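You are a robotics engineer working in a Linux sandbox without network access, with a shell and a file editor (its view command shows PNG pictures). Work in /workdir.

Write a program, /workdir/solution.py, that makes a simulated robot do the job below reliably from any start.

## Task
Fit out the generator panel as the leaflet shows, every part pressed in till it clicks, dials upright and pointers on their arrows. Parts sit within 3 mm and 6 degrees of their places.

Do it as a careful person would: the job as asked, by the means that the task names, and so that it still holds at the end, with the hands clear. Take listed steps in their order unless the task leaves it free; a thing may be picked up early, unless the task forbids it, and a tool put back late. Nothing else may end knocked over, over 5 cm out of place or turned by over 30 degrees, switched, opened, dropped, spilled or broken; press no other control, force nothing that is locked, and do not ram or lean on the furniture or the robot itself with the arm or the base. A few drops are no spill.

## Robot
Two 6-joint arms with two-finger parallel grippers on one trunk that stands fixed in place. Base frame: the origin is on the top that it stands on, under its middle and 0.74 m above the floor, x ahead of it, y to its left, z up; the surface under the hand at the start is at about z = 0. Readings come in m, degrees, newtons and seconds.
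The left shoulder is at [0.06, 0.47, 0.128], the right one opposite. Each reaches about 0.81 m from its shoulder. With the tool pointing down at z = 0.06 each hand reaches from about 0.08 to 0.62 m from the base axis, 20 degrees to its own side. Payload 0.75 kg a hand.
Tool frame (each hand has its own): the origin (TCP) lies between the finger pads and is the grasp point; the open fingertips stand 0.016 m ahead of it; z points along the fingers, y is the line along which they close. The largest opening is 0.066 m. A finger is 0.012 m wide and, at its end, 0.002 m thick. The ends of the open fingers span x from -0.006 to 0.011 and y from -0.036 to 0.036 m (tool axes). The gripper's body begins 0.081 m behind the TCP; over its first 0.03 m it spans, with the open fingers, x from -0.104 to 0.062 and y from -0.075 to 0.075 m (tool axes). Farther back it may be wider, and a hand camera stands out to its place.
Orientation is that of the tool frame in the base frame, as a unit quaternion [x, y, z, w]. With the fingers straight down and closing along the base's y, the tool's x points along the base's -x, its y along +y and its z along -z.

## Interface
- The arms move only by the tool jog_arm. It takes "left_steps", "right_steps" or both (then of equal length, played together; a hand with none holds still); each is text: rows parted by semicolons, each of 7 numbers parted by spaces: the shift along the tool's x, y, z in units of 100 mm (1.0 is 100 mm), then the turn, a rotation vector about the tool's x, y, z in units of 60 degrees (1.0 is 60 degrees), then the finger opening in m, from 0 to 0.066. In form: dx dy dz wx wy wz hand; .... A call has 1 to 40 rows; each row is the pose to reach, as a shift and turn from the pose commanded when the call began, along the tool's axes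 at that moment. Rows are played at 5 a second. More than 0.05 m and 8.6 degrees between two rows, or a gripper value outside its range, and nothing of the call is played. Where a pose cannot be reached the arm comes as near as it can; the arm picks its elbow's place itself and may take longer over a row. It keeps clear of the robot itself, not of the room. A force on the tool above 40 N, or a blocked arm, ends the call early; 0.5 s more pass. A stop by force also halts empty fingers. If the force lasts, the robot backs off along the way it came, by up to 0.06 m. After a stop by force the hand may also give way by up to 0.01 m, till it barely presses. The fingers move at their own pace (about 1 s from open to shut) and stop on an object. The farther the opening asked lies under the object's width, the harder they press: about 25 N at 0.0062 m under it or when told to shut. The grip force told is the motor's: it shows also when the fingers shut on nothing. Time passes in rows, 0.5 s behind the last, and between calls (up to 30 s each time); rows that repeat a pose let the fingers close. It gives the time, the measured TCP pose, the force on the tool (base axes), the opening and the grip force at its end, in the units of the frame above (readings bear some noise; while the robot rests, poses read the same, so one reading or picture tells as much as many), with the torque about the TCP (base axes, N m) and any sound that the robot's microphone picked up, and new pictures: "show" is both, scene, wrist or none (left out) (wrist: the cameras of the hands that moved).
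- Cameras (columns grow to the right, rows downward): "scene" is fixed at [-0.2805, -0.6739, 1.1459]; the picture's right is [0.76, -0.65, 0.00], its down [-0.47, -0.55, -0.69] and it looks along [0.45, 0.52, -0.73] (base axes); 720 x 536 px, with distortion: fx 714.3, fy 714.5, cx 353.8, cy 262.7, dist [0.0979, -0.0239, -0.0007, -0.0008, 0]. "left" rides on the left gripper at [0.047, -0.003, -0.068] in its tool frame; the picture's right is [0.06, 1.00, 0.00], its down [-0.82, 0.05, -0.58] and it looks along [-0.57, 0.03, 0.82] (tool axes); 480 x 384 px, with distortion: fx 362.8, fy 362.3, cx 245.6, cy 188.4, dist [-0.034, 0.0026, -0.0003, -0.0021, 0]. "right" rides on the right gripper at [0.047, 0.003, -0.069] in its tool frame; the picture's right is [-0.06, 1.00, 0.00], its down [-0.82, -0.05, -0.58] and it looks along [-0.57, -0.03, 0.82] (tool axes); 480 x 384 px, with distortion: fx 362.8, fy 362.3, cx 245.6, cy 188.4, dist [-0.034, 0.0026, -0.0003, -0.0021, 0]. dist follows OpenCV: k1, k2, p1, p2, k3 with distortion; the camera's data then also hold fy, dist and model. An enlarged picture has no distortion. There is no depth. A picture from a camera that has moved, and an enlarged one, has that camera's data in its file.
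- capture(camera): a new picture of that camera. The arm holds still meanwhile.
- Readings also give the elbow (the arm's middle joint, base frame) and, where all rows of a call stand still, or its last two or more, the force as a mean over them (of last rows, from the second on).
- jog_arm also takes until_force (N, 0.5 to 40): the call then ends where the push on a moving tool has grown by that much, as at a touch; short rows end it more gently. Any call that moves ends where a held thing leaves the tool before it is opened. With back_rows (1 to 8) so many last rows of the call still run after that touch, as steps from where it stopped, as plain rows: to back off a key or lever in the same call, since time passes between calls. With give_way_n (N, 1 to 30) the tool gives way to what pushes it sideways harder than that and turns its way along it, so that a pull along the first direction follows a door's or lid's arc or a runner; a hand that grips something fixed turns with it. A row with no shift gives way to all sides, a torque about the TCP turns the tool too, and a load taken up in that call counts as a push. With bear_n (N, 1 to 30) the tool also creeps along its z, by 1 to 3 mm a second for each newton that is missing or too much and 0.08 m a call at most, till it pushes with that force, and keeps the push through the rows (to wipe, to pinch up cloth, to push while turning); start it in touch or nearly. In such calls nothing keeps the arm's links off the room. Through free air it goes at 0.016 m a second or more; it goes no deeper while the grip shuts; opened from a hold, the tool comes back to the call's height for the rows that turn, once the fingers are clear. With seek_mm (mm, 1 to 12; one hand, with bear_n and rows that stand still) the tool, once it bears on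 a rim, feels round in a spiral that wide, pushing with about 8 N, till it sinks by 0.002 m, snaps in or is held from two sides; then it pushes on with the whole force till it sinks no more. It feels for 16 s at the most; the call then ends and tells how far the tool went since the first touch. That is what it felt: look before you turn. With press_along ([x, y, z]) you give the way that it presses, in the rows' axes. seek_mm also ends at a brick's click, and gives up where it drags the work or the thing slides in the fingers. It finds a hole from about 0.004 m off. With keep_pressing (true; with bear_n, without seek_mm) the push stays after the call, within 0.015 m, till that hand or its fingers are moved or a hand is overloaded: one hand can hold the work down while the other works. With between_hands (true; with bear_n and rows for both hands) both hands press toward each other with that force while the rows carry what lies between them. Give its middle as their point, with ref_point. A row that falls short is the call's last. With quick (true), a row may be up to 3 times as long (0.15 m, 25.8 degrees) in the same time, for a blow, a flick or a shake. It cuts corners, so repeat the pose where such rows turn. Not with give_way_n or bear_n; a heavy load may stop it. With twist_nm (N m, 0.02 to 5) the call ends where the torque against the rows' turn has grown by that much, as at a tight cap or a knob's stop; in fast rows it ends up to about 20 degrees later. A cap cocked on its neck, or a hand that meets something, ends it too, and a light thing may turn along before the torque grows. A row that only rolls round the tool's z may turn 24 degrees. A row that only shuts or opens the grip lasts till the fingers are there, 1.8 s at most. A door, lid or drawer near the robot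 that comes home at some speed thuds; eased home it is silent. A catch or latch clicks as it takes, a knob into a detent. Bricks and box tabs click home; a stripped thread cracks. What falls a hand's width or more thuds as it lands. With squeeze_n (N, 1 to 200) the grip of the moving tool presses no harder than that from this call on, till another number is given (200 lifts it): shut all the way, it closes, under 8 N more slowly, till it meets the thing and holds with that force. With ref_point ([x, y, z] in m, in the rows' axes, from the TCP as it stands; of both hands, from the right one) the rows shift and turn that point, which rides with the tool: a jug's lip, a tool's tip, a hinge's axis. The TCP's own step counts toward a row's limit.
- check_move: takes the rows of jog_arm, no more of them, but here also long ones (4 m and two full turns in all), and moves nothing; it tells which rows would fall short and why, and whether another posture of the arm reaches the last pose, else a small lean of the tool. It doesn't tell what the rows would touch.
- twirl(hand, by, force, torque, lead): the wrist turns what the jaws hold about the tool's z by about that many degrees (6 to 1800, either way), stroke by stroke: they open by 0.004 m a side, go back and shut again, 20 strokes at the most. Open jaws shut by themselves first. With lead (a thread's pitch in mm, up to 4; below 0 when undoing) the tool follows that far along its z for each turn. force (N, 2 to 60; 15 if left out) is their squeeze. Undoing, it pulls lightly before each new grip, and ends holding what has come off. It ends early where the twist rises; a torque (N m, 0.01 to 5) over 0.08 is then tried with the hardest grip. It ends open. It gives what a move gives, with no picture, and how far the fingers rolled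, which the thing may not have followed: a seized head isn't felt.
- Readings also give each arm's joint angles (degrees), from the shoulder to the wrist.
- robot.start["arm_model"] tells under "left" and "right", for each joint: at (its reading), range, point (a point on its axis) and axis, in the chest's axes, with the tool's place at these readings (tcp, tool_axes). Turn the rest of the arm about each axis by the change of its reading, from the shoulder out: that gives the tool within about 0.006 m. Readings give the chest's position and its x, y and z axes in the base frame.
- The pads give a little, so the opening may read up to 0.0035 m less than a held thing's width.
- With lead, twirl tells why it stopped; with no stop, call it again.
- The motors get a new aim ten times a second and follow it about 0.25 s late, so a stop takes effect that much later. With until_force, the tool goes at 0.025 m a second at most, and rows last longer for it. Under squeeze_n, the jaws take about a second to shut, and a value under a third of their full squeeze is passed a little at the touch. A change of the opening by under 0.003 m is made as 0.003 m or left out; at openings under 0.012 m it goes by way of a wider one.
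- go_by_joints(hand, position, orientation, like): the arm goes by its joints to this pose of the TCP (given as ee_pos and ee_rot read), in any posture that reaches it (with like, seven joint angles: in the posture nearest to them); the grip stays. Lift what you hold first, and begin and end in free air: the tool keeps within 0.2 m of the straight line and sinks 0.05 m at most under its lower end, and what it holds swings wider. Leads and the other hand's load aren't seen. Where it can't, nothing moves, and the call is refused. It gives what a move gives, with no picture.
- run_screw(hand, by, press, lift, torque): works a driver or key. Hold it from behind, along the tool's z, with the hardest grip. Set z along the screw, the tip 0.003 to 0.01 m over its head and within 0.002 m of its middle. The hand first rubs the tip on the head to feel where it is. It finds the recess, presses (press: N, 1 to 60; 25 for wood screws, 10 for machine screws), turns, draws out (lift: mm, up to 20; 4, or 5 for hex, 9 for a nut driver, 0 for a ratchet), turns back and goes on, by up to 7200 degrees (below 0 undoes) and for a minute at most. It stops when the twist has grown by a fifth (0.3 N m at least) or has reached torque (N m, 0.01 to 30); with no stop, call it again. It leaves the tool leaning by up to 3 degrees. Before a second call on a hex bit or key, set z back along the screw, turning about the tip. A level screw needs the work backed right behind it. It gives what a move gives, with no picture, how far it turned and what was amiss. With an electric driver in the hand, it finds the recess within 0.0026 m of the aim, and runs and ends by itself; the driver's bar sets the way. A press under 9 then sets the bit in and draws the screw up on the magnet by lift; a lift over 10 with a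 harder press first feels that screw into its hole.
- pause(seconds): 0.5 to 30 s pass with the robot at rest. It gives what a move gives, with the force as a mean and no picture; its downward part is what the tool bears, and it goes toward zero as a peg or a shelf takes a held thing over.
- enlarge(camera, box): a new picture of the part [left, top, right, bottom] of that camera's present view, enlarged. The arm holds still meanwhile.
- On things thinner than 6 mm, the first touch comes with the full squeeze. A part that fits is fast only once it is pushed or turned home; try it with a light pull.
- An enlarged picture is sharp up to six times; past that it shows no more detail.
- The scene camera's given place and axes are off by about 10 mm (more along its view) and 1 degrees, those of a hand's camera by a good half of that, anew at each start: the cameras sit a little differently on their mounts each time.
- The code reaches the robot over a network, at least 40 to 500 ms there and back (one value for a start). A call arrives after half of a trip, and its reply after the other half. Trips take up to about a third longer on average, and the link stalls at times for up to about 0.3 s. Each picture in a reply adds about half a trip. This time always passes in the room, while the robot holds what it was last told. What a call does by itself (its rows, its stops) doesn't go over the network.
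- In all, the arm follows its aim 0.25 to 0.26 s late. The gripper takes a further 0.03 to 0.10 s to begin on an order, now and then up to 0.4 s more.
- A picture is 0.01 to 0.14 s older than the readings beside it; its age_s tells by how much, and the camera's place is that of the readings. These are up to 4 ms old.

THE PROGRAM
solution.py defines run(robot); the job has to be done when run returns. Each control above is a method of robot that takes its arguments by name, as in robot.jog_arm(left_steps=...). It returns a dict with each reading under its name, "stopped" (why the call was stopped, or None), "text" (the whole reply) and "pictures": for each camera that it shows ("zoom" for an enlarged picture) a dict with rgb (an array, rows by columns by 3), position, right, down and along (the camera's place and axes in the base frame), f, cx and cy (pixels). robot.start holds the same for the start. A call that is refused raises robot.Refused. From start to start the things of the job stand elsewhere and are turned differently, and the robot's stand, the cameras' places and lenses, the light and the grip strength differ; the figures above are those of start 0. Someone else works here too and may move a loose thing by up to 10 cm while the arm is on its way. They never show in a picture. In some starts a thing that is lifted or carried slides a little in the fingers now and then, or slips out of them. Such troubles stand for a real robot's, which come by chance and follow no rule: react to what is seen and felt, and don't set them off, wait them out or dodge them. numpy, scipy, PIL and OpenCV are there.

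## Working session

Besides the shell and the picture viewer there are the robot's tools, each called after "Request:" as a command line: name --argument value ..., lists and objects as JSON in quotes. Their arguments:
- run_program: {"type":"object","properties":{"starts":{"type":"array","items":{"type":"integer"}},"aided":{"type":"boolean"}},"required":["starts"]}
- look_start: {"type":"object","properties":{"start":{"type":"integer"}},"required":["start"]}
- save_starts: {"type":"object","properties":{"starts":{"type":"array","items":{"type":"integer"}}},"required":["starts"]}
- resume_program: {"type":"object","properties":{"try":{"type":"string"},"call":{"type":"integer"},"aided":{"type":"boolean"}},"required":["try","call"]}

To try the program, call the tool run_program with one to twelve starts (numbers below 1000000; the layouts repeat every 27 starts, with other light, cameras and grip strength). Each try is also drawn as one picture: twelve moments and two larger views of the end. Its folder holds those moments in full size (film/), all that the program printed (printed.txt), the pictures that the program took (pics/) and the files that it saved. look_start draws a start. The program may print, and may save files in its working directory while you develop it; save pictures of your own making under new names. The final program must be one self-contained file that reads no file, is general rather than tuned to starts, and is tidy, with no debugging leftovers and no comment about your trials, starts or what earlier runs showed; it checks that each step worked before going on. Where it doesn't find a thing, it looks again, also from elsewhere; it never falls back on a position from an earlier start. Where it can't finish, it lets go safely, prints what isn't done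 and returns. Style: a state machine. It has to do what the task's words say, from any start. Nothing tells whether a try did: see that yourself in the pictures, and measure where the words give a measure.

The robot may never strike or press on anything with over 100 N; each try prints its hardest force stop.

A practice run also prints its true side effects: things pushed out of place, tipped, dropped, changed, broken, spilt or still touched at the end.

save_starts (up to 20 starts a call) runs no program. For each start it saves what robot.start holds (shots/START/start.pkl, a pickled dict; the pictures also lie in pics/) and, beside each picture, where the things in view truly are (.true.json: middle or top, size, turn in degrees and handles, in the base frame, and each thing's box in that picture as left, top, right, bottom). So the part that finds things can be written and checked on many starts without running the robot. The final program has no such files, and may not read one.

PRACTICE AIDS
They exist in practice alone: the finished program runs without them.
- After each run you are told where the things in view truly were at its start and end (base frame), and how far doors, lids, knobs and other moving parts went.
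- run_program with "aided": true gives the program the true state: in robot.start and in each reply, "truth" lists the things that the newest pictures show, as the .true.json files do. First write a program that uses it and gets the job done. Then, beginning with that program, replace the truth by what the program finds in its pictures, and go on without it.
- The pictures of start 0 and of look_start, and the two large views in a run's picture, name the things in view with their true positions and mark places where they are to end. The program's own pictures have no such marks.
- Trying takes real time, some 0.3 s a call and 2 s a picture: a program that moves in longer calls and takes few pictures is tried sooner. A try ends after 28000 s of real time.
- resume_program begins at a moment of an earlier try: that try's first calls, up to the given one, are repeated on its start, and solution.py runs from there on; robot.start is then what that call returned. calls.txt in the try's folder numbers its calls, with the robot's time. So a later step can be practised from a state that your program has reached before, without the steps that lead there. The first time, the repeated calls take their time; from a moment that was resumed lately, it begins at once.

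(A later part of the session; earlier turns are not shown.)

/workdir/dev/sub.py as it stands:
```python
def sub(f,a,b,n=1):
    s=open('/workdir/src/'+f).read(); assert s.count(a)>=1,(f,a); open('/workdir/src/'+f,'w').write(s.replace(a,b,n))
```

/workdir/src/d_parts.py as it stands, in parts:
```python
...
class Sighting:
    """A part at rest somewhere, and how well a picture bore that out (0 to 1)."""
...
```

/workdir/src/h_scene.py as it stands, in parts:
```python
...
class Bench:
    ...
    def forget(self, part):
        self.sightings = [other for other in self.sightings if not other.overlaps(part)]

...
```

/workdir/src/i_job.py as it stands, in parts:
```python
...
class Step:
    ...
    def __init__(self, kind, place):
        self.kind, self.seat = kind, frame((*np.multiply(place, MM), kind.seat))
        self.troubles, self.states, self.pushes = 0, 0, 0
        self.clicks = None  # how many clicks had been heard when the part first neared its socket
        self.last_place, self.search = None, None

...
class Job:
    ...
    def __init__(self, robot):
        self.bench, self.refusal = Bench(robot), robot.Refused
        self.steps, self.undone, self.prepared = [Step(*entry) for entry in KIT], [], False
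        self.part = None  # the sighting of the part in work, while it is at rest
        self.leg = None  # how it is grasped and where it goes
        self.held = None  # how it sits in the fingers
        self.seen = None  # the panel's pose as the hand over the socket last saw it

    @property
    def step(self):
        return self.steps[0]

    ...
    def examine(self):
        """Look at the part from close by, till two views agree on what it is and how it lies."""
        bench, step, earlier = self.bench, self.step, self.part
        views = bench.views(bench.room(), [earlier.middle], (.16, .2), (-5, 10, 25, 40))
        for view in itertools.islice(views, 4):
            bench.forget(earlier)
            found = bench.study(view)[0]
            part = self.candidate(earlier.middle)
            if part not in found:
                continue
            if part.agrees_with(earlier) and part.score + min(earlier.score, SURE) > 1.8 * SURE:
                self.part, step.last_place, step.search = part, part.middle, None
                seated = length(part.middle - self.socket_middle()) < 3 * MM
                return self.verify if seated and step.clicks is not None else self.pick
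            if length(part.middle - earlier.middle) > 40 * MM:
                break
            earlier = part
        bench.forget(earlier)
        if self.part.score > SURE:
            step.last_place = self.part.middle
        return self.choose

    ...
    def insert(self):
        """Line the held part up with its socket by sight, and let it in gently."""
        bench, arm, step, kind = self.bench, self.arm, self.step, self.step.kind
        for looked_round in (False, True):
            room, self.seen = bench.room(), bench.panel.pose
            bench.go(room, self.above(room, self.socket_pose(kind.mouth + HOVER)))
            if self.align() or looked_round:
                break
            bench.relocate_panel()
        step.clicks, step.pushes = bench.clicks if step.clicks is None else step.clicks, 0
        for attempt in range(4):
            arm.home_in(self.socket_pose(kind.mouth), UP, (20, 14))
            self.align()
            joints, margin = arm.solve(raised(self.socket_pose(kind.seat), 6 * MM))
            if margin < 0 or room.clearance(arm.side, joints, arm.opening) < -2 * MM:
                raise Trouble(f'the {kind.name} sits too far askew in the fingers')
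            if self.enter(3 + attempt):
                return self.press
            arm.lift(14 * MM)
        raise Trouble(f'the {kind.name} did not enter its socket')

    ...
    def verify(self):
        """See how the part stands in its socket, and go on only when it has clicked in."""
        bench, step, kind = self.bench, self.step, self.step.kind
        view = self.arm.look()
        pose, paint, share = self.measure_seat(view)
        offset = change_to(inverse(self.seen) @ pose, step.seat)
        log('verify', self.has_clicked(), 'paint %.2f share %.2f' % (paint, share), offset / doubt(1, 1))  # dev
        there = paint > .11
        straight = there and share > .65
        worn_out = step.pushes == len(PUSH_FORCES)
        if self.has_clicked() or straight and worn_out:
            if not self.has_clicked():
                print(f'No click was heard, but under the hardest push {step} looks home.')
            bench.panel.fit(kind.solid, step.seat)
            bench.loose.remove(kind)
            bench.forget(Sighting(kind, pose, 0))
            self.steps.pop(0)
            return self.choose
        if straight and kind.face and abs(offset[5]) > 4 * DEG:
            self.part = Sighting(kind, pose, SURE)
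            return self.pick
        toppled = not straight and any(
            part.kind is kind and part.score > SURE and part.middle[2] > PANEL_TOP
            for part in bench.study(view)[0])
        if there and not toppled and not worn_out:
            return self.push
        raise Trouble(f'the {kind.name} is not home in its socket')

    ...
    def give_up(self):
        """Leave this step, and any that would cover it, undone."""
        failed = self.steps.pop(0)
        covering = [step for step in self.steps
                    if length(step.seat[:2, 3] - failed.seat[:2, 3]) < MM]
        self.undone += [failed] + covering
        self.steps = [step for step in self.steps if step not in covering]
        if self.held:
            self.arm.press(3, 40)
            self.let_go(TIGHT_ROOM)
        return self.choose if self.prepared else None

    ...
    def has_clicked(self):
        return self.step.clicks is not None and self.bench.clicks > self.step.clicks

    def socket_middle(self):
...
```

```bash
cd /workdir && cat src/g_plan.py src/h_scene.py
```

```text
from f_arm import *  # build: drop


# ------------------------------------------------------------------ planning

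PINCH, TIP = np.array([3.7, 0, 11]) * MM, 5 * MM
FINGER_ROOM, TIGHT_ROOM = 16 * MM, 9 * MM
HEADINGS = np.arange(24) * 15 * DEG
LEAST_LEAN, MOST_LEAN, SOCKET_LEAN = -52, 45, 30
ROLLS = (0, -8, 8, -15, 15, -23, 23, -30, 30)
UPRIGHT, LYING, INVERTED = range(3)
LEG_COST = 8

# One way to hold a part at rest: the hand's heading from the part's (an index to HEADINGS),
# its lean in degrees, and a key that is the same wherever the part sits so in the fingers.
Stance = collections.namedtuple('Stance', 'rest offset lean hold')
# Where a held part goes, with the hand's axes there: a spot on the table, or None for its socket.
Landing = collections.namedtuple('Landing', 'spot axis axes')
# One picking up and putting down: the arm, the tool's pose, the part's width between the
# fingers, how much wider they open, and the landing.
Leg = collections.namedtuple('Leg', 'side grasp width spare landing')


def rest_of(pose):
    return UPRIGHT if pose[2, 2] > .8 else INVERTED if pose[2, 2] < -.8 else LYING


def stances(kind):
    """All ways to hold the part: by its sides, its axis at an angle to the fingers, or by its ends."""
    tilt = min(kind.lying, 90)
    for angle in range(-175, 181, 5):
        ways = [(LYING, 0, angle + tilt, 0), (LYING, 12, angle - tilt, 0)]
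        for offset in range(0, 24, 6 if kind.solid.square else 1):
            ways += [(UPRIGHT, offset, angle, offset if kind.face else 0),
                     (INVERTED, offset, angle % 360 - 180, 0)]
        yield from (Stance(rest, offset, lean, (angle, spin)) for rest, offset, lean, spin in ways
                    if LEAST_LEAN <= lean <= MOST_LEAN)
    for offset, lean in itertools.product((6, 18), range(-45, 46, 9)):
        yield Stance(LYING, offset, lean, 'ends')


def width_of(kind, stance):
    return kind.solid.height if stance.hold == 'ends' else kind.width


def grasps(kind, stance, pose, axes):
    """Tool poses with these axes that pinch the part, with the fingertips clear of its ground.

    Also gives by how much they had to stay short for that.
    """
    rise = np.abs(axes[..., 2, :])
    tips = rise @ (TIP, width_of(kind, stance) / 2 + 3 * MM, TIP) + 2 * MM
    pinch = kind.middle if stance.hold == 'ends' else kind.pinch
    if stance.rest == UPRIGHT and abs(stance.lean) <= SOCKET_LEAN:
        pinch = np.maximum(pinch, (tips.max() + MM - kind.seat) * UP)
    place = carry(pose, pinch)[0]
    short = np.maximum(carry(pose, kind.solid.rims[0])[:, 2].min() + tips - place[2], 0)
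    back = UP - axes[..., 2, 1:2] * axes[..., 1]
    return frame(place + back * (short / back[..., 2])[..., None] - axes @ PINCH, axes), short


def awkwardness(room, arm, tools, opening):
    """The cost of working at these tool poses; infinite where the arm cannot."""
    joints, margins = arm.solve(tools)
    costs, able = np.full(margins.shape, np.inf), margins > DEG
    gaps = room.clearance(arm.side, joints[able], min(opening, WIDE_OPEN))
    bend = arm.solve(raised(tools[able], 40 * MM))[0][:, 2]
    costs[able] = (np.where(gaps > 1.5 * MM, 10 * np.exp(-gaps / (5 * MM)), np.inf)
                   + 4 * np.exp(-margins[able] / (4 * DEG)) + 3 * (1 + tools[able][:, 2, 2])
                   + 8 * np.exp((11 * DEG - bend) / (14 * DEG)))
    return costs


class Planner:
    """Finds the cheapest chain of legs that ends with the part in its socket."""

    def __init__(self, arms, room, kind, panel, seat, spots, whim):
        self.arms, self.room, self.kind, self.spots, self.whim = arms, room, kind, spots, whim
        self.stances, self.tables = list(stances(kind)), {}
        self.onward = collections.defaultdict(lambda: (np.inf, None))
        last = [stance for stance in self.stances
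                if stance.rest == UPRIGHT and abs(stance.lean) <= SOCKET_LEAN]
        tools = np.array([grasps(kind, stance, seat, self.axes(stance, bearing(seat[:3, 0])))[0]
                          for stance in last])
        looks_away = np.mean([~panel.covers(seat[:3, 3] - far * tools[:, :3, 0])
                              for far in (.04, .06, .08, .1)], 0)
        extras = 2 * looks_away + [(stance.lean / 12) ** 2 for stance in last] + whim(len(last))
        for side, arm in arms.items():
            costs = awkwardness(room, arm, raised(tools, 6 * MM), kind.width + TIGHT_ROOM)
            for stance, tool, cost in zip(last, tools, costs + extras):
                self.offer(side, stance, cost, Landing(None, UP, tool[:3, :3]))

    @staticmethod
    def axes(stance, heading):
        """The hand's axes in this stance, for a part with this heading."""
        return tool_axes(heading + HEADINGS[stance.offset], stance.lean * DEG)

    def offer(self, side, stance, cost, landing):
        if cost < self.onward[side, stance.hold][0]:
            self.onward[side, stance.hold] = cost, landing

    def attitude(self, stance):
        return turn(1, (stance.rest == LYING) * self.kind.lying * DEG)

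    def table(self, side, stance):
        """The costs of the stance at every spot, for every heading of the part."""
        key = side, stance.rest, stance.lean, stance.hold == 'ends'
        if key not in self.tables:
            pose = self.kind.resting(np.zeros(3), self.attitude(stance))
            tools = grasps(self.kind, stance, pose, tool_axes(HEADINGS, stance.lean * DEG))[0]
            tools[:, :2, 3] = -(tools[:, :3, :3] @ PINCH)[:, :2]
            self.tables[key] = self.whim(len(self.spots))[:, None] + awkwardness(
                self.room, self.arms[side], frame(self.spots)[:, None] @ tools,
                width_of(self.kind, stance) + FINGER_ROOM)
        return np.roll(self.tables[key], -stance.offset, 1)

    def add_a_stop(self, wanted):
        """Allow one more setting down on the way to the socket, for the wanted holds."""
        ways = [(side, stance) for side in self.arms for stance in self.stances
                if stance.rest != INVERTED]
        resting = np.full((2, len(self.spots), len(HEADINGS)), np.inf)
        for side, stance in filter(lambda way: self.is_handy(way[1]), ways):
            onward = self.onward[side, stance.hold][0] + LEG_COST + 3 * (stance.hold == 'ends')
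            if onward < np.inf:
                costs = self.table(side, stance) + onward
                resting[stance.rest] = np.minimum(resting[stance.rest], costs)
        for side, stance in ways:
            if (resting[stance.rest].min() < self.onward[side, stance.hold][0]
                    and (self.is_handy(stance) or (side, stance.hold) in wanted)):
                costs = self.table(side, stance) + resting[stance.rest]
                self.offer(side, stance, costs.min(), self.landing(stance, costs))

    @staticmethod
    def is_handy(stance):
        """Whether the stance is one of those that are weighed for every stop on the way."""
        angle = stance.lean if stance.hold == 'ends' else stance.hold[0]
        return angle % 15 == 0 or 35 <= abs(angle) <= 50 or 130 <= abs(angle) <= 145

    def landing(self, stance, costs):
        spot, heading = np.unravel_index(costs.argmin(), costs.shape)
        axis = turn(2, HEADINGS[heading]) @ self.attitude(stance)[:, 2]
        return Landing(self.spots[spot], axis, self.axes(stance, HEADINGS[heading]))

    def starts(self, pose):
        """For each arm and hold that can take the part at this pose: the cost and the grasp."""
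        kind, rest, options, best = self.kind, rest_of(pose), [], {}
        heading = bearing(pose[:3, 2] if rest == LYING else pose[:3, 0])
        for stance in (stance for stance in self.stances if stance.rest == rest):
            rolls = ROLLS if rest == LYING and stance.hold != 'ends' else ROLLS[:1]
            rolls = np.array(rolls[:1] if kind.solid.square else rolls)
            spins = Rotation.from_rotvec(rolls[:, None] * DEG * pose[:3, 2]).as_matrix()
            tools, shorts = grasps(kind, stance, pose, spins @ self.axes(stance, heading))
            options += [(stance.hold, tool, width_of(kind, stance), abs(roll) / 6)
                        for roll, tool, short in zip(rolls, tools, shorts)
                        if roll == 0 or short < 3 * MM]
        on_panel = carry(pose, kind.middle)[0, 2] > PANEL_TOP
        for side, width, spare in itertools.product(
                self.arms, {option[2] for option in options}, (FINGER_ROOM, TIGHT_ROOM)):
            holds, tools, _, extras = zip(*(option for option in options if option[2] == width))
            costs = (awkwardness(self.room, self.arms[side],
                                 raised(np.array(tools), 6 * MM * on_panel), width + spare)
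                     + extras + self.whim(len(tools))
                     + 2 * (spare == TIGHT_ROOM) + 3 * (width != kind.width))
            for hold, tool, cost in zip(holds, tools, costs):
                if cost < best.get((side, hold), [np.inf])[0]:
                    best[side, hold] = cost, tool, width, spare
        return best

    def first_leg(self, pose):
        """The grasp for the part at this pose, and where to take it."""
        starts = self.starts(pose)
        if not starts:
            raise Trouble(f'the fingers cannot get at the {self.kind.name}')
        wanted = sorted(starts, key=lambda key: starts[key][0])[:6]
        for stops in range(5):
            key = min(starts, key=lambda key: starts[key][0] + self.onward[key][0])
            (cost, *grasp), (onward, landing) = starts[key], self.onward[key]
            if cost + onward < (stops + 1) * (LEG_COST + 2) or not len(self.spots):
                break
            self.add_a_stop(wanted)
        if landing is None:
            raise Trouble(f'no way to bring the {self.kind.name} to its place')
        return Leg(key[0], *grasp, landing)

    def refuge(self, side, tool, hold):
        """The nearest landing on the table for a part that is held in whatever way."""
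        angle, options = np.arctan2(hold[0, 2], -hold[2, 2]), []
        for stance in self.stances:
            by_ends = stance.hold == 'ends'
            askew = 0 if by_ends else abs(wrapped(stance.hold[0] * DEG - angle)) / DEG
            if stance.rest != INVERTED and by_ends == (abs(hold[1, 2]) > .7) and askew < 20:
                costs = self.table(side, stance) + 20 * length(self.spots - tool[:3, 3])[:, None]
                options.append((costs.min(initial=np.inf) + askew, stance, costs))
        cost, stance, costs = min(options, key=lambda option: option[0], default=(np.inf,) * 3)
        if cost == np.inf:
            raise Trouble(f'no free spot for the {self.kind.name}')
        return self.landing(stance, costs)
from g_plan import *  # build: drop


# ------------------------------------------------------- knowing the work top

PANEL_AREA = np.array([.3, .14, PANEL_TOP])


class Bench:
    """The two arms and all that their cameras have found. One arm is out, the other parked."""

    def __init__(self, robot):
        self.arms = {side: Arm(robot, side) for side in SHOULDER}
        self.arm, self.dice = self.arms['right'], np.random.default_rng(0)
        self.panel, self.clutter = Panel(), Clutter()
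        self.loose, self.sightings, self.on_table = [kind for kind, _ in KIT], [], []

    @property
    def clicks(self):
        return sum(arm.clicks for arm in self.arms.values())

    def parts(self):
        """Where the loose parts most likely are."""
        return share_out(self.sightings, self.loose)

    def forget(self, part):
        self.sightings = [other for other in self.sightings if not other.overlaps(part)]

    def room(self, without=None):
        heights = self.clutter.heights()
        if self.panel.pose is not None:
            for points in [carry(self.panel.pose, self.panel.corners)] + self.panel.bodies():
                stamp(heights, points)
        parts = self.parts()
        strays = [stray for stray in self.sightings if not any(stray.overlaps(part, 15 * MM) for part in parts)]
        for part in parts + strays:
            if not (without and part.overlaps(without)):
                stamp(heights, part.outline)
        return Room(heights)

    def free_spots(self, room, kind):
        """Places with room for the part, between things that are known to stand on the table."""
        known = [shoulder[:2] for shoulder in SHOULDER.values()] + self.on_table
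        hull = cv2.convexHull(np.float32(known))
        spots = PLACES[::12, ::12].reshape(-1, 3).astype(float)
        spots = spots[room.gap(spots) > kind.solid.radius + 22 * MM]
        return spots[[cv2.pointPolygonTest(hull, spot[:2].tolist(), True) > .02 for spot in spots]]

    def go(self, room, joints):
        self.arm.follow(route(room, self.arm, joints)[1:])

    def park(self, room):
        home = frame(SHOULDER[self.arm.side] + (.2, 0, .11), tool_axes(0.))
        self.go(room, joints_for(self.arm.side, home))

    def use(self, room, side):
        if side != self.arm.side:
            self.park(room)
            self.arm = self.arms[side]

    def views(self, room, targets, distances, leans, sides=SHOULDER):
        """Pictures of the targets, each from another direction than those before."""
        options = [(side, joints, camera) for side in sides for distance in distances
                   for joints, camera in zip(*self.arms[side].viewpoints(
                       room, targets, distance, leans, self.dice.random()))]
        if not options:
            return
        sides, joints, cameras = map(np.array, zip(*options))
        toward = unit(cameras[:, :3, 3] - np.mean(targets, 0))
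        sight = room.gap(np.mean(targets, 0) + np.c_[[.035, .05, .07, .1]] * toward[:, None]).min(1)
        costs = np.abs(np.arccos(toward[:, 2]) / DEG - 20) / 6 + 8 * np.exp(-sight / (12 * MM))
        while True:
            efforts = np.where(sides == self.arm.side, self.arm.effort(joints), 8)
            best = np.argmin(costs + efforts)
            self.use(room, str(sides[best]))
            if not len(self.arm.load):
                self.arm.grip = WIDE_OPEN
            self.go(room, joints[best])
            costs = costs + 20 * np.exp(-length(toward - toward[best]) / .3)
            yield self.arm.look()

    def find_panel(self):
        """Look over the middle of the table till the panel is found."""
        room, targets = self.room(), PANEL_AREA + lattice(np.full(2, .05), .05).reshape(-1, 3)
        for view in itertools.islice(self.views(room, targets, (.4,), (15, 25, 35), ['left']), 5):
            pose = match_panel(view, self.panel, frame(PANEL_AREA), .22, np.arange(0, 360, 5) * DEG)
            pose, _, share = view.fit(self.panel, pose, doubt((20, 20, 15), (3, 3, 5)), (10, 7, 5, 4, 3, 2, 2))
            log('overview', share, pose[:3, 3] / MM)  # dev
            if share > .6:
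                self.panel.pose = frame(view.meet(view.project(pose[:3, 3]), PANEL_TOP),
                                        turn(2, bearing(pose[:3, 0])))
                return
        raise Trouble('the panel was not found')

    def relocate_panel(self):
        """Look whether the panel has been moved, and if so where to."""
        panel, targets = self.panel, [self.panel.pose[:3, 3]]
        views = self.views(self.room(), targets, (.26, .32), (0, 15, 30), [self.arm.side])
        for view in itertools.islice(views, 4):
            self.arm.hide_load(view)
            pose = match_panel(view, panel, panel.pose, .13, np.arange(-45, 46, 3) * DEG)
            pose, _, share = view.fit(panel, pose, doubt((15, 15, 3), (1, 1, 3)), WIDE_SEARCH)
            log('relocate', 'share %.2f' % share, change_to(pose, panel.pose) / doubt(1, 1))  # dev
            if share > .6:
                pose = frame(view.meet(view.project(pose[:3, 3]), PANEL_TOP),
                             turn(2, bearing(pose[:3, 0])))
                if length(carry(pose, panel.corners) - carry(panel.pose, panel.corners)).max() > 3 * MM:
                    panel.pose = pose
                return
        raise Trouble('the panel was not found again')

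    def calibrate(self, side, records):
        """Learn the arm's errors, and the table's colour, from views of the panel."""
        room, arm, used, colours = self.room(), self.arms[side], [], []
        self.use(room, side)
        targets = carry(self.panel.pose, lattice(np.array([.07, .03]), .035).reshape(-1, 3)[::2])
        around = PLACES[::4, ::4].reshape(-1, 3)
        around = around[self.panel.covers(around, .09) & ~self.panel.covers(around, .04)]
        for _ in range(10):
            joints, cameras = map(np.concatenate, zip(*(
                arm.viewpoints(room, targets, distance, (-15, 0, 15, 30))
                for distance in ((.2, .24, .29) if used else (.27, .32)))))
            novelty = np.min([length((joints - other) * (2, 1.5, 1, 1.5, 1, .5)) for other in used] or [0], 0)
            used.append(joints[np.argmax(3 * novelty - (3 if used else 15) * cameras[:, 2, 2] - arm.effort(joints) / 2)])
            self.go(room, used[-1])
            view = arm.look()
            pose = match_panel(view, self.panel, self.panel.pose, .07, np.arange(-6, 7, 2) * DEG)
            pose, information, share = view.fit(self.panel, pose, doubt(15, 3), WIDE_SEARCH)
            log('calibrate', side, 'share %.2f' % share, change_to(pose, self.panel.pose) / doubt(1, 1))  # dev
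            if share > .6:
                spread = inverse(information) + np.diag(doubt(.3, .15) ** 2)
                records.append((side, arm.read, inverse(view.pose) @ pose, np.linalg.cholesky(inverse(spread)).T))
                self.panel.pose = calibrate(self.arms, records, self.panel.pose)
                pixels = view.project(around)
                colours.append(sample(view.rgb, pixels[view.sees(pixels)]))
            if len(colours) == 6:
                arm.table = np.median(np.vstack(colours), 0)
                return
        raise Trouble(f'the {side} hand did not get enough clear views of the panel')

    def study(self, view):
        """Take in the parts and the bare table that the view shows."""
        finder = Finder(view, self.arm.table, self.panel)
        fitted = [carry(self.panel.pose, pose[:3, 3])[0] for _, pose in self.panel.fitted]
        found = [part for part in finder.find(dict.fromkeys(self.loose))
                 if all(length((part.middle - place)[:2]) > 10 * MM for place in fitted)
                 and (part.score > SURE or part.middle[2] < PANEL_TOP)]
        for old in self.sightings:
            again = max((new.score for new in found if new.kind is old.kind and new.overlaps(old)), default=0)
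            old.score *= 0 if again > .75 * old.score else 1 if again else finder.doubt_of(old)
        self.sightings = best_of(found + [old for old in self.sightings if old.score > LIKELY])
        bare = finder.bare * (1 - view.hull(self.panel.box()))
        margin = disc(2 * int(9 * MM * view.focal / view.eye[2]) + 1)
        for part in set(found) & set(self.parts()):
            bare |= cv2.dilate(view.hull(part.outline), margin)
        self.clutter.carve(view, bare, finder.likeness[..., PAINT_NUMBER['white']] > 100)
        self.clutter.upper_bound[self.panel.covers(PLACES, 22 * MM)] = 0
        log('study', self.arm.side, [(p.kind.name, round(float(p.score), 2), round(float(p.pose[2, 2]), 1)) for p in found if p in self.parts()])  # dev
        return found, bare

    def table_spots(self):
        """Places all over the table, as far as the arms reach."""
        spots = PLACES[56:330:12, 160:540:12].reshape(-1, 3).astype(float)
        near = np.min([length((spots - at)[:, :2]) for at in SHOULDER.values()], 0) < .67
        return spots[near & (mounts()[cells(spots)] == 0) & ~self.panel.covers(spots, 10 * MM)]

    def sweeps(self, centre):
        """Sweeps of ever wider circles round the place, on the table and on the panel."""
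        top = carry(self.panel.pose, lattice(PANEL_HALF - 15 * MM, .03).reshape(-1, 3))
        spots = np.vstack([self.table_spots(), top])
        away = np.zeros(len(spots)) if centre is None else length((spots - centre)[:, :2])
        for inner, outer in ((0, .13), (.13, .28), (.28, np.inf)):
            ring = spots[(away >= inner) & (away < outer)]
            if len(ring):
                yield from self.sweep(ring, 1)

    def sweep(self, spots, least):
        """Study view after view till fewer than `least` of the spots remain to be had in one.

        A spot is done once it has shown as bare, or has been in view from two directions.
        """
        room, options, spots = self.room(), [], spots.astype(np.float32)
        targets = PLACES[70:340:28, 170:540:28].reshape(-1, 3) + (*self.dice.uniform(-.03, .03, 2), 0)
        targets = targets[length(targets[:, None] - spots).min(1) < .1]
        for side, arm in self.arms.items():
            joints, cameras = arm.viewpoints(room, targets, .3, (-15, 0, 18, 35), self.dice.random())
            options += [(side, *option, arm.would_see(option[1], spots)) for option in zip(joints, cameras)]
        sides, joints, cameras, covered = map(np.array, zip(*options))
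        needs = np.ones(len(spots))
        while True:
            gains = covered @ needs
            efforts = np.where(sides == self.arm.side, self.arm.effort(joints), 10)
            best = np.argmax(gains * (gains >= least) / (efforts + 4))
            if gains[best] < least:
                return
            self.use(room, str(sides[best]))
            self.arm.grip = WIDE_OPEN
            self.go(room, joints[best])
            view = self.arm.look()
            bare = self.study(view)[1]
            done = covered[best].copy()
            needs[done] = np.maximum(needs[done] - .5, 0) * (sample(bare, view.project(spots[done])) == 0)
            covered[np.ix_(length(cameras[:, :3, 3] - view.eye) < .12, done)] = False
            covered[best] = False
            yield
```

```bash
cd /workdir && cat dev/build.py; ls dev; cat dev/harness.py 2>/dev/null; cat dev/sub.py dev/ins.py dev/kk.py
```

```text
# build.py -> final file; build.py "dict(steps=3,resume=('runs/..',n))" -> with harness
import sys,glob
dev=len(sys.argv)>1
s=''.join(''.join(l for l in open(f) if '# build: drop' not in l and (dev or not l.rstrip().endswith('# dev'))) for f in sorted(glob.glob('/workdir/src/*.py')))
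if dev:
    s+=open('/workdir/dev/harness.py').read(); open('/workdir/dev/sol.py','w').write(s); s+='_OPT.update(%r)\n'%eval(sys.argv[1])
open('/workdir/solution.py','w').write(s); compile(s,'solution.py','exec'); print(len(s.splitlines()),'lines')
ba.py
ba2.pkl
ba2.py
bound.pkl
build.py
calls.py
crop.py
draw.py
fing.pkl
fing0.py
fing1.py
fingfit.pkl
fr.py
harness.py
ins.py
io_.py
kept.py
kfit.py
kfit2.py
kfit3.py
kin.py
kk.py
leaf.pkl
leaf0.py
leaf1.py
lib0.py
mont.py
ortho.py
pnp.pkl
probe.py
probe2.py
ptrack.py
rect.py
sfit.py
sfit2.py
sheet.py
show.py
sol.py
stat.py
sub.py
sur.py
t1.py
t_a.py
t_b.py
t_cal.py
t_crop.py
t_det.py
t_edge.py
t_hand.py
t_hold.py
t_k.py
t_kin.py
t_map.py
t_plan.py
t_room.py
t_seat.py
t_self.py
t_sur.py
t_view.py
x_collect.py
x_fr.py
x_ins.py
x_lib.py
x_probe.py
x_side.py
x_sur.py


# ---- development harness (never part of the final file)
import pickle as _pk, time as _tm, traceback as _tb, builtins as _bi, io as _io, zlib as _zl, os as _os, resource as _rs
_T0 = _tm.time(); _LOG = None; _REC = None; _OPT = {}
cv2.setNumThreads(1)
def log(*a):
    if _LOG: _bi.print('[%d %.0fs]' % (_REC.n, _REC.t), *a, file=_LOG, flush=True)
def print(*a):
    log('PRINT', *a)
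    if not _LOG or not str(a[0]).startswith('Trouble'): _bi.print(*a)
_SHARED = {('k', k.name): k for k, _ in KIT}; _SHARED.update({('s', k.name): k.solid for k, _ in KIT}); _SHARED.update({'holder': HOLDER, 'shaft': SHAFT})
def _dump(obj):
    ids = {id(v): k for k, v in _SHARED.items()}
    class P(_pk.Pickler):
        def persistent_id(s, o):
            if id(o) in ids: return ids[id(o)]
            if o is _REC: return 'robot'
            if _REC and o is _REC.Refused: return 'refused'
            n = type(o).__name__
            if n in ('generator', 'chain'): return 'none'
            if n == 'View': return ('view', o.pose, o.focal, o.centre, np.packbits(o.clear > .5))
            if n in ('Leg', 'Landing'): return ('tuple', n, tuple(o))
            if n in ('Job', 'Bench', 'Arm', 'Panel', 'Clutter', 'Step', 'Sighting', 'type') and isinstance(o, type) and o.__name__ in globals() and o.__module__ == Job.__module__: return ('class', o.__name__)
    f = _io.BytesIO(); P(f, 4).dump(obj); return _zl.compress(f.getvalue(), 3)
def _load(data):
    class U(_pk.Unpickler):
        def persistent_load(s, k):
            if k == 'robot': return _REC
            if k == 'refused': return _REC.Refused if _REC else Trouble
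            if k == 'none': return None
            if k[0] == 'view':
                v = View(dict(rgb=np.zeros((384, 480, 3), 'u1'), f=k[2], cx=k[3][0], cy=k[3][1]), k[1]); v.clear = np.unpackbits(k[4]).reshape(384, 480).astype('f4'); return v
            if k[0] == 'tuple': return globals()[k[1]](*k[2])
            if k[0] == 'class': return globals()[k[1]]
            return _SHARED[k]
    return U(_io.BytesIO(_zl.decompress(data))).load()
class _Stop(BaseException): pass
def checkpoint(job, state):
    log('== ' + state.__name__, job.steps[0].kind.name if job.steps else '', 'cpu %.0f' % _tm.process_time())
    with open('states.pkl', 'ab') as f: _pk.dump((_REC.n, state.__name__, _dump(job)), f)
    if _OPT.get('hook'): exec(_OPT['hook'], globals(), dict(job=job, state=state))
    if job.prepared and len(job.steps) <= 18 - _OPT.get('steps', 99) or _REC.t > _OPT.get('until', 1e9): raise _Stop()
def keep(tag, view, body, pose):
    with open('keep.pkl', 'ab') as f: _pk.dump((_REC.n, tag, getattr(body, 'name', 'panel'), pose), f)
_look = Arm.look
def _looked(arm):
    v = _look(arm)
    with open('keep.pkl', 'ab') as f: _pk.dump((_REC.n, 'view', arm.side, (v.pose, arm.tool, arm.opening, arm.table)), f)
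    return v
Arm.look = _looked
class _Recorder:
    def __init__(s, robot):
        s.robot, s.start, s.Refused, s.n, s.t = robot, robot.start, robot.Refused, 0, 0
        s.f = open('rec.pkl', 'wb'); _pk.dump(robot.start, s.f)
    def __getattr__(s, name):
        def call(**k):
            r = getattr(s.robot, name)(**k); s.n += 1; s.t = r.get('time_s', s.t)
            lean = {a: b for a, b in r.items() if a != 'pictures'}
            lean['pictures'] = {c: {a: b for a, b in p.items() if a != 'rgb'} for c, p in r.get('pictures', {}).items()}
            _pk.dump((name, k, lean), s.f); s.f.flush()
            odd = [l for l in r['text'].split('\n') if l and not l.startswith(('time_s', 'left_', 'right_', 'chest', 'left joints', 'right joints', 'stops so far'))]
            if name != 'enlarge' and (odd or r.get('stopped')): log('   <', name, ' | '.join(odd)[:330])
            return r
        return call
def _states(run):
    f = open(run + '/states.pkl', 'rb')
    try:
        while 1: yield _pk.load(f)
    except EOFError: pass
def run(robot):
    global _LOG, _REC
    np.set_printoptions(suppress=True, precision=2, linewidth=200)
    _LOG = open('log.txt', 'w'); _REC = _Recorder(robot)
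    try:
        if _OPT.get('resume'):
            n, name, data = [e for e in _states('/workdir/' + _OPT['resume'][0]) if e[0] == _OPT['resume'][1]][0]
            _REC.n = n; job = _load(data); exec(_OPT.get('setup', ''), globals(), dict(job=job)); job.run(getattr(job, _OPT.get('state', name)))
        else:
            job = Job(_REC); job.run(job.prepare)
    except _Stop: pass
    except Exception as e:
        log(_tb.format_exc()); _bi.print('CRASH', repr(e)[:200])
    log('real %.0f s, cpu %.0f s, %d MB' % (_tm.time() - _T0, _tm.process_time(), _rs.getrusage(0).ru_maxrss / 1e3))
def sub(f,a,b,n=1):
    s=open('/workdir/src/'+f).read(); assert s.count(a)>=1,(f,a); open('/workdir/src/'+f,'w').write(s.replace(a,b,n))
# one line per insertion attempt
import sys,re
pat=sys.argv[1]
for run in sys.argv[2:]:
    on=False; row=''; lean=''
    for l in open(run+'/log.txt'):
        m=re.match(r'\[(\d+) \d+s\] (.*)',l)
        if not m: continue
        n,t=m.groups(); t=re.sub(r'\[ +','[',re.sub(' +',' ',t)); t=re.sub(r'(\.\d)\d+',r'\1',t) if not t.startswith(('hold','panel','verify')) else t
        v=re.search(r'\[(.*?)\]',t); v=[float(x) for x in v.group(1).split()] if v and not t.startswith(('study','leg','PRINT',' <')) else None
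        if t.startswith('leg'): lean=re.search(r'(left|right) lean \S+',t).group(0).replace(' lean','')
        if t.startswith('== insert') and re.search(pat,t): on=True; row='%s %s %s %s:'%(run[-7:],n,' '.join(t.split()[2:-2]),lean)
        elif on and t.startswith(('== choose','== set_down')): on=False; print(row)
        elif on:
            if t.startswith('hold'): row+=' h%s(%.1f,%.1f,%.0f)'%(t.split()[3][1:],v[0],v[2],v[4])
            if t.startswith('panel'): row+=' p%s(%.1f,%.1f)'%(t.split()[2][1:],v[0],v[1])
            if t.startswith('at mouth'): row+=' M(%.1f,%.1f,%.1f)'%tuple(v[:3])
            if t.startswith('pressed'): row+=' P%s%s:%s'%(t.split()[1],'!' if 'True' in t else '',t.split()[4])
            if t.startswith('pushed'): row+=' PUSH%s'%('!' if 'True' in t else '')
            if t.startswith('verify'): row+=' v%s(%.1f,%.1f,%.1f)'%(t.split()[3][1:],*v[:3])
            if t.startswith('face'): row+=' f%s/%s'%(t.split()[1],t.split()[3])
            if 'passed its limit' in t: row+=' STOP'
            if t.startswith('PRINT'): row+=' <<'+t[15:50]+'>>'
# kk.py run:n,n,.. run:n.. -> zoomed crops round the fingertips (prefix f for the full view)
from kept import *
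ims=[];lab=[]; full=sys.argv[1]=='f'; args=sys.argv[1+full:]
for a in args:
    r,ns=a.split(':'); R=Run(glob.glob('/workdir/runs/%s_start%s'%tuple(r.split('_')))[0])
    for n in map(int,ns.split(',')):
        n=min(R.V,key=lambda k:abs(k-n)); im=R.draw(n,1 if full else 2); ims.append(im if full else im[150:510,320:680]); lab.append('%s:%d'%(r,n))
cv2.imwrite('/workdir/v/m.jpg',mont(ims,3 if full else 4,480 if full else 360,384 if full else 360,lab),[cv2.IMWRITE_JPEG_QUALITY,88])
```

```bash
cd /workdir && cat > /tmp/e1.py <<'EOF'
import sys; sys.path.insert(0,'/workdir/dev')
from sub import sub
f='i_job.py'
sub(f,"        self.clicks = None  # how many clicks had been heard when the part first neared its socket\n","")
sub(f,"        self.seen = None  # the panel's pose as the hand over the socket last saw it\n","        self.seen = None  # the panel's pose as the hand over the socket last saw it\n        self.clicks = 0  # how many clicks had been heard when this step began\n")
sub(f,"return self.verify if seated and step.clicks is not None else self.pick","return self.verify if seated else self.pick")
sub(f,"        step.clicks, step.pushes = bench.clicks if step.clicks is None else step.clicks, 0\n","        step.pushes = 0\n")
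sub(f,"""        return self.step.clicks is not None and self.bench.clicks > self.step.clicks
""","""        return self.bench.clicks > self.clicks

    def next_step(self):
        self.clicks = self.bench.clicks
        return self.steps.pop(0)
""")
sub(f,"""            bench.forget(Sighting(kind, pose, 0))
            self.steps.pop(0)
""","""            self.next_step()
""")
sub(f,"""        there = paint > .11
""","""        bench.forget(Sighting(kind, pose, 0))
        there = paint > .11
""")
sub(f,"failed = self.steps.pop(0)","failed = self.next_step()")
EOF
python3 /tmp/e1.py && python3 dev/build.py "dict()"
```

```text
2218 lines
```

Request:
run_program --starts '[0,3,10,14,22,2]'

```text
start 0: the program ran to its end; ended at 1953 s after 1092 calls; force stops 1, the hardest at 40 N; side effects: none; picture: runs/028_start0/film.png
truly, at the start (base frame, m): generator panel middle [0.24, 0.128, 0.033], turned 179.0 degrees; square speed meter middle [0.43, 0.423, 0.02], turned -36.0 degrees; round oil gauge middle [0.443, -0.134, 0.02], turned -105.0 degrees; alarm buzzer middle [0.278, 0.352, 0.017], turned 99.0 degrees; red mushroom button middle [0.265, -0.169, 0.024], turned 39.0 degrees; panel bulb middle [0.182, 0.301, 0.007], turned 164.0 degrees; panel bulb middle [0.311, -0.058, 0.007], turned -119.0 degrees; panel bulb middle [0.453, 0.178, 0.007], turned 123.0 degrees; panel bulb middle [0.332, 0.28, 0.007], turned -160.0 degrees; white lamp lens middle [0.236, -0.078, 0.014], turned 117.0 degrees; green lamp lens middle [0.416, 0.282, 0.014], turned 5.0 degrees; orange lamp lens middle [0.362, -0.158, 0.014], turned 8.0 degrees; red lamp lens middle [0.302, 0.444, 0.014], turned -50.0 degrees; blue push button middle [0.415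, -0.03, 0.013], turned -25.0 degrees; green push button middle [0.569, 0.459, 0.013], turned -81.0 degrees; red push button middle [0.199, -0.148, 0.013], turned 158.0 degrees
truly, at the end (base frame, m): generator panel middle [0.24, 0.128, 0.033], turned 179.0 degrees; square speed meter middle [0.357, 0.065, 0.044], turned 179.0 degrees; round oil gauge middle [0.281, 0.067, 0.044], turned 179.0 degrees; alarm buzzer middle [0.209, 0.068, 0.049], turned 127.0 degrees; red mushroom button middle [0.127, 0.07, 0.056], turned -37.0 degrees; panel bulb middle [0.203, 0.135, 0.064], turned -128.0 degrees; white lamp lens middle [0.368, 0.131, 0.067], turned -132.0 degrees; green lamp lens middle [0.313, 0.132, 0.067], turned 137.0 degrees; orange lamp lens middle [0.258, 0.133, 0.067], turned 170.0 degrees; red lamp lens middle [0.203, 0.135, 0.067], turned -157.0 degrees; blue push button middle [0.369, 0.191, 0.049], turned -123.0 degrees; green push button middle [0.314, 0.192, 0.049], turned 117.0 degrees; red push button middle [0.259, 0.193, 0.049], turned -76.0 degrees; yellow push button middle [0.204, 0.195, 0.049], turned 119.0 degrees; black pointer knob middle [0.128, 0.138, 0.063], turned 179.0 degrees; grey pointer knob middle [0.129, 0.198, 0.063], turned 179.0 degrees
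All parts are in.

start 3: the program ran to its end; ended at 1968 s after 1128 calls; force stops 2, the hardest at 40 N; side effects: none; picture: runs/028_start3/film.png
truly, at the start (base frame, m): generator panel middle [0.32, 0.11, 0.033], turned -90.0 degrees; square speed meter middle [0.553, 0.396, 0.02], turned -63.0 degrees; round oil gauge middle [0.6, -0.208, 0.02], turned 121.0 degrees; alarm buzzer middle [0.262, 0.424, 0.017], turned -90.0 degrees; red mushroom button middle [0.365, -0.105, 0.024], turned 70.0 degrees; panel bulb middle [0.131, 0.265, 0.007], turned 169.0 degrees; panel bulb middle [0.299, -0.203, 0.007], turned -51.0 degrees; panel bulb middle [0.202, 0.352, 0.007], turned 116.0 degrees; panel bulb middle [0.458, 0.055, 0.007], turned -91.0 degrees; white lamp lens middle [0.124, 0.048, 0.014], turned -135.0 degrees; green lamp lens middle [0.552, 0.47, 0.014], turned -111.0 degrees; orange lamp lens middle [0.464, -0.109, 0.014], turned -79.0 degrees; red lamp lens middle [0.358, 0.462, 0.014], turned -156.0 degrees; blue push button middle [0.144, -0.021, 0.013], turned 100.0 degrees; green push button middle [0.265, 0.339, 0.013], turned 37.0 degrees; red push button middle [0.029, -0.134, 0.013], turned -12.0 degrees
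truly, at the end (base frame, m): generator panel middle [0.32, 0.11, 0.033], turned -90.0 degrees; square speed meter middle [0.38, 0.228, 0.044], turned -90.0 degrees; round oil gauge middle [0.38, 0.152, 0.044], turned -90.0 degrees; alarm buzzer middle [0.38, 0.08, 0.049], turned 91.0 degrees; red mushroom button middle [0.38, -0.002, 0.056], turned 70.0 degrees; white lamp lens middle [0.314, 0.238, 0.067], turned 106.0 degrees; green lamp lens middle [0.314, 0.183, 0.067], turned 167.0 degrees; orange lamp lens middle [0.314, 0.128, 0.067], turned 116.0 degrees; red lamp lens middle [0.314, 0.073, 0.067], turned -6.0 degrees; blue push button middle [0.254, 0.238, 0.049], turned -163.0 degrees; green push button middle [0.254, 0.183, 0.049], turned -119.0 degrees; red push button middle [0.254, 0.128, 0.049], turned -142.0 degrees; yellow push button middle [0.254, 0.073, 0.049], turned -115.0 degrees; black pointer knob middle [0.312, -0.002, 0.063], turned -90.0 degrees; grey pointer knob middle [0.252, -0.002, 0.063], turned -89.0 degrees; console backplane middle [0.32, -0.55, 0.013], turned -90.0 degrees
All parts are in.

start 10: the program ran to its end; ended at 2291 s after 1290 calls; force stops 2, the hardest at 49 N; side effects: none; picture: runs/028_start10/film.png
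truly, at the start (base frame, m): generator panel middle [0.261, 0.108, 0.033], turned -92.0 degrees; square speed meter middle [0.426, 0.427, 0.02], turned -121.0 degrees; round oil gauge middle [0.448, -0.161, 0.02], turned -77.0 degrees; alarm buzzer middle [0.572, 0.411, 0.017], turned 128.0 degrees; red mushroom button middle [0.242, -0.146, 0.024], turned 119.0 degrees; panel bulb middle [0.305, 0.427, 0.007], turned 166.0 degrees; panel bulb middle [0.287, -0.23, 0.007], turned -120.0 degrees; panel bulb middle [0.155, 0.299, 0.007], turned 167.0 degrees; panel bulb middle [0.222, -0.208, 0.007], turned 16.0 degrees; white lamp lens middle [0.152, -0.093, 0.014], turned 168.0 degrees; green lamp lens middle [0.269, 0.474, 0.014], turned -63.0 degrees; orange lamp lens middle [0.01, -0.17, 0.014], turned 174.0 degrees; red lamp lens middle [0.035, 0.211, 0.014], turned -59.0 degrees; blue push button middle [0.311, -0.116, 0.013], turned -15.0 degrees; green push button middle [0.413, 0.13, 0.013], turned -38.0 degrees; yellow push button middle [0.39, 0.338, 0.013], turned 15.0 degrees
truly, at the end (base frame, m): generator panel middle [0.261, 0.108, 0.033], turned -92.0 degrees; square speed meter middle [0.325, 0.224, 0.044], turned -92.0 degrees; round oil gauge middle [0.322, 0.148, 0.044], turned -94.0 degrees; alarm buzzer middle [0.32, 0.076, 0.049], turned 97.0 degrees; red mushroom button middle [0.317, -0.006, 0.056], turned -48.0 degrees; panel bulb middle [0.256, 0.126, 0.064], turned 158.0 degrees; white lamp lens middle [0.259, 0.236, 0.067], turned 134.0 degrees; green lamp lens middle [0.257, 0.181, 0.067], turned -50.0 degrees; orange lamp lens middle [0.256, 0.126, 0.067], turned 21.0 degrees; red lamp lens middle [0.254, 0.071, 0.067],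 turned 13.0 degrees; blue push button middle [0.199, 0.238, 0.049], turned -60.0 degrees; green push button middle [0.197, 0.183, 0.049], turned -133.0 degrees; red push button middle [0.196, 0.128, 0.049], turned 52.0 degrees; yellow push button middle [0.194, 0.073, 0.049], turned 101.0 degrees; black pointer knob middle [0.249, -0.004, 0.063], turned -92.0 degrees; grey pointer knob middle [0.189, -0.002, 0.063], turned -92.0 degrees
All parts are in.

start 14: the program ran to its end; ended at 2629 s after 1663 calls; force stops 2, the hardest at 44 N; side effects: none; picture: runs/028_start14/film.png
truly, at the start (base frame, m): generator panel middle [0.32, 0.11, 0.033], turned -90.0 degrees; square speed meter middle [0.436, 0.347, 0.02], turned 133.0 degrees; round oil gauge middle [0.28, -0.212, 0.02], turned 165.0 degrees; alarm buzzer middle [0.293, 0.351, 0.017], turned -171.0 degrees; red mushroom button middle [0.42, -0.145, 0.024], turned 39.0 degrees; panel bulb middle [0.47, 0.27, 0.007], turned 105.0 degrees; panel bulb middle [0.186, 0.027, 0.007], turned -163.0 degrees; panel bulb middle [0.257, 0.399, 0.007], turned -40.0 degrees; panel bulb middle [0.549, -0.185, 0.007], turned 16.0 degrees; white lamp lens middle [0.61, -0.179, 0.014], turned -173.0 degrees; green lamp lens middle [0.458, 0.489, 0.014], turned -60.0 degrees; orange lamp lens middle [0.27, -0.139, 0.014], turned -90.0 degrees; red lamp lens middle [0.516, 0.397, 0.014], turned 158.0 degrees; blue push button middle [0.148, -0.136, 0.013], turned 17.0 degrees; green push button middle [0.111, 0.115, 0.013], turned -85.0 degrees; red push button middle [0.495, -0.171, 0.013], turned -154.0 degrees
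truly, at the end (base frame, m): generator panel middle [0.32, 0.11, 0.033], turned -90.0 degrees; square speed meter middle [0.38, 0.228, 0.044], turned -90.0 degrees; round oil gauge middle [0.38, 0.152, 0.044], turned -89.0 degrees; alarm buzzer middle [0.38, 0.08, 0.049], turned -52.0 degrees; red mushroom button middle [0.38, -0.002, 0.056], turned -35.0 degrees; panel bulb middle [0.314, 0.183, 0.064], turned 119.0 degrees; white lamp lens middle [0.314, 0.238, 0.067], turned -143.0 degrees; green lamp lens middle [0.314, 0.183, 0.067], turned -60.0 degrees; orange lamp lens middle [0.314, 0.128, 0.067], turned -105.0 degrees; red lamp lens middle [0.314, 0.073, 0.067], turned 171.0 degrees; blue push button middle [0.254, 0.238, 0.049], turned 101.0 degrees; green push button middle [0.254, 0.183, 0.049], turned 102.0 degrees; red push button middle [0.254, 0.128, 0.049], turned -175.0 degrees; yellow push button middle [0.254, 0.073, 0.049], turned -101.0 degrees; black pointer knob middle [0.462, 0.042, 0.009], turned -66.0 degrees; grey pointer knob middle [0.252, -0.002, 0.063], turned -92.0 degrees
Not done: the black knob at (112, -8) mm on the panel

start 22: the program ran to its end; ended at 1562 s after 1040 calls; force stops 1, the hardest at 49 N; side effects: none; picture: runs/028_start22/film.png
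truly, at the start (base frame, m): generator panel middle [0.288, 0.142, 0.033], turned -90.0 degrees; square speed meter middle [0.452, 0.369, 0.02], turned -34.0 degrees; round oil gauge middle [0.577, -0.223, 0.02], turned -150.0 degrees; alarm buzzer middle [0.276, 0.342, 0.017], turned 74.0 degrees; red mushroom button middle [0.461, -0.055, 0.024], turned 44.0 degrees; panel bulb middle [0.321, 0.389, 0.007], turned 97.0 degrees; panel bulb middle [0.383, -0.117, 0.007], turned -179.0 degrees; panel bulb middle [0.47, 0.439, 0.007], turned 67.0 degrees; panel bulb middle [0.46, -0.15, 0.007], turned 110.0 degrees; white lamp lens middle [0.174, -0.143, 0.014], turned -173.0 degrees; green lamp lens middle [0.429, 0.15, 0.014], turned -36.0 degrees; orange lamp lens middle [0.295, -0.212, 0.014], turned 165.0 degrees; red lamp lens middle [0.517, 0.481, 0.014], turned 62.0 degrees; blue push button middle [0.279, -0.101, 0.013], turned 172.0 degrees; green push button middle [0.436, 0.293, 0.013], turned 104.0 degrees; red push button middle [0.06, -0.069, 0.013], turned 25.0 degrees
truly, at the end (base frame, m): generator panel middle [0.288, 0.142, 0.033], turned -90.0 degrees; square speed meter middle [0.348, 0.26, 0.044], turned -90.0 degrees; round oil gauge middle [0.348, 0.184, 0.044], turned -90.0 degrees; red mushroom button middle [0.348, 0.03, 0.056], turned 80.0 degrees; panel bulb middle [0.282, 0.16, 0.064], turned -47.0 degrees; panel bulb middle [0.282, 0.215, 0.064], turned 176.0 degrees; white lamp lens middle [0.282, 0.27, 0.067], turned 127.0 degrees; green lamp lens middle [0.282, 0.215, 0.067], turned 142.0 degrees; orange lamp lens middle [0.282, 0.16, 0.067], turned -45.0 degrees; red lamp lens middle [0.282, 0.105, 0.067], turned -44.0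 degrees; blue push button middle [0.222, 0.27, 0.049], turned -150.0 degrees; green push button middle [0.222, 0.215, 0.049], turned -90.0 degrees; red push button middle [0.222, 0.16, 0.049], turned -113.0 degrees; yellow push button middle [0.222, 0.105, 0.049], turned -162.0 degrees; black pointer knob middle [0.28, 0.03, 0.063], turned -89.0 degrees; grey pointer knob middle [0.22, 0.03, 0.063], turned -88.0 degrees
All parts are in.

start 2: the program ran to its end; ended at 1831 s after 1180 calls; force stops 2, the hardest at 45 N; side effects: none; picture: runs/028_start2/film.png
truly, at the start (base frame, m): generator panel middle [0.249, 0.115, 0.033], turned -11.0 degrees; square speed meter middle [0.516, 0.499, 0.02], turned -96.0 degrees; round oil gauge middle [0.499, -0.071, 0.02], turned -116.0 degrees; alarm buzzer middle [0.203, 0.282, 0.017], turned 107.0 degrees; red mushroom button middle [0.093, -0.1, 0.024], turned -126.0 degrees; panel bulb middle [0.393, 0.505, 0.007], turned -96.0 degrees; panel bulb middle [0.323, -0.066, 0.007], turned 65.0 degrees; panel bulb middle [0.238, 0.386, 0.007], turned -126.0 degrees; panel bulb middle [0.157, -0.097, 0.007], turned 147.0 degrees; white lamp lens middle [0.47, 0.028, 0.014], turned 30.0 degrees; green lamp lens middle [0.288, 0.385, 0.014], turned -161.0 degrees; orange lamp lens middle [0.369, -0.067, 0.014], turned 18.0 degrees; red lamp lens middle [0.135, 0.318, 0.014], turned -166.0 degrees; blue push button middle [0.431, -0.095, 0.013], turned -83.0 degrees; green push button middle [0.372, 0.427, 0.013], turned -68.0 degrees; red push button middle [0.581, -0.054, 0.013], turned 142.0 degrees
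truly, at the end (base frame, m): generator panel middle [0.249, 0.115, 0.033], turned -11.0 degrees; square speed meter middle [0.144, 0.196, 0.044], turned -11.0 degrees; round oil gauge middle [0.218, 0.182, 0.044], turned -11.0 degrees; alarm buzzer middle [0.289, 0.169, 0.049], turned 172.0 degrees; red mushroom button middle [0.37, 0.154, 0.056], turned 44.0 degrees; panel bulb middle [0.23, 0.113, 0.064], turned 139.0 degrees; white lamp lens middle [0.122, 0.133, 0.067], turned -131.0 degrees; green lamp lens middle [0.176, 0.123, 0.067], turned -67.0 degrees; orange lamp lens middle [0.23, 0.113, 0.067], turned -83.0 degrees; red lamp lens middle [0.284, 0.103, 0.067], turned -41.0 degrees; blue push button middle [0.111, 0.074, 0.049], turned 139.0 degrees; green push button middle [0.165, 0.064, 0.048], turned -86.0 degrees; red push button middle [0.219, 0.054, 0.049], turned -77.0 degrees; yellow push button middle [0.273, 0.044, 0.049], turned -76.0 degrees; black pointer knob middle [0.357, 0.087, 0.063], turned 5.0 degrees; grey pointer knob middle [0.346, 0.028, 0.063], turned -10.0 degrees
All parts are in.
```

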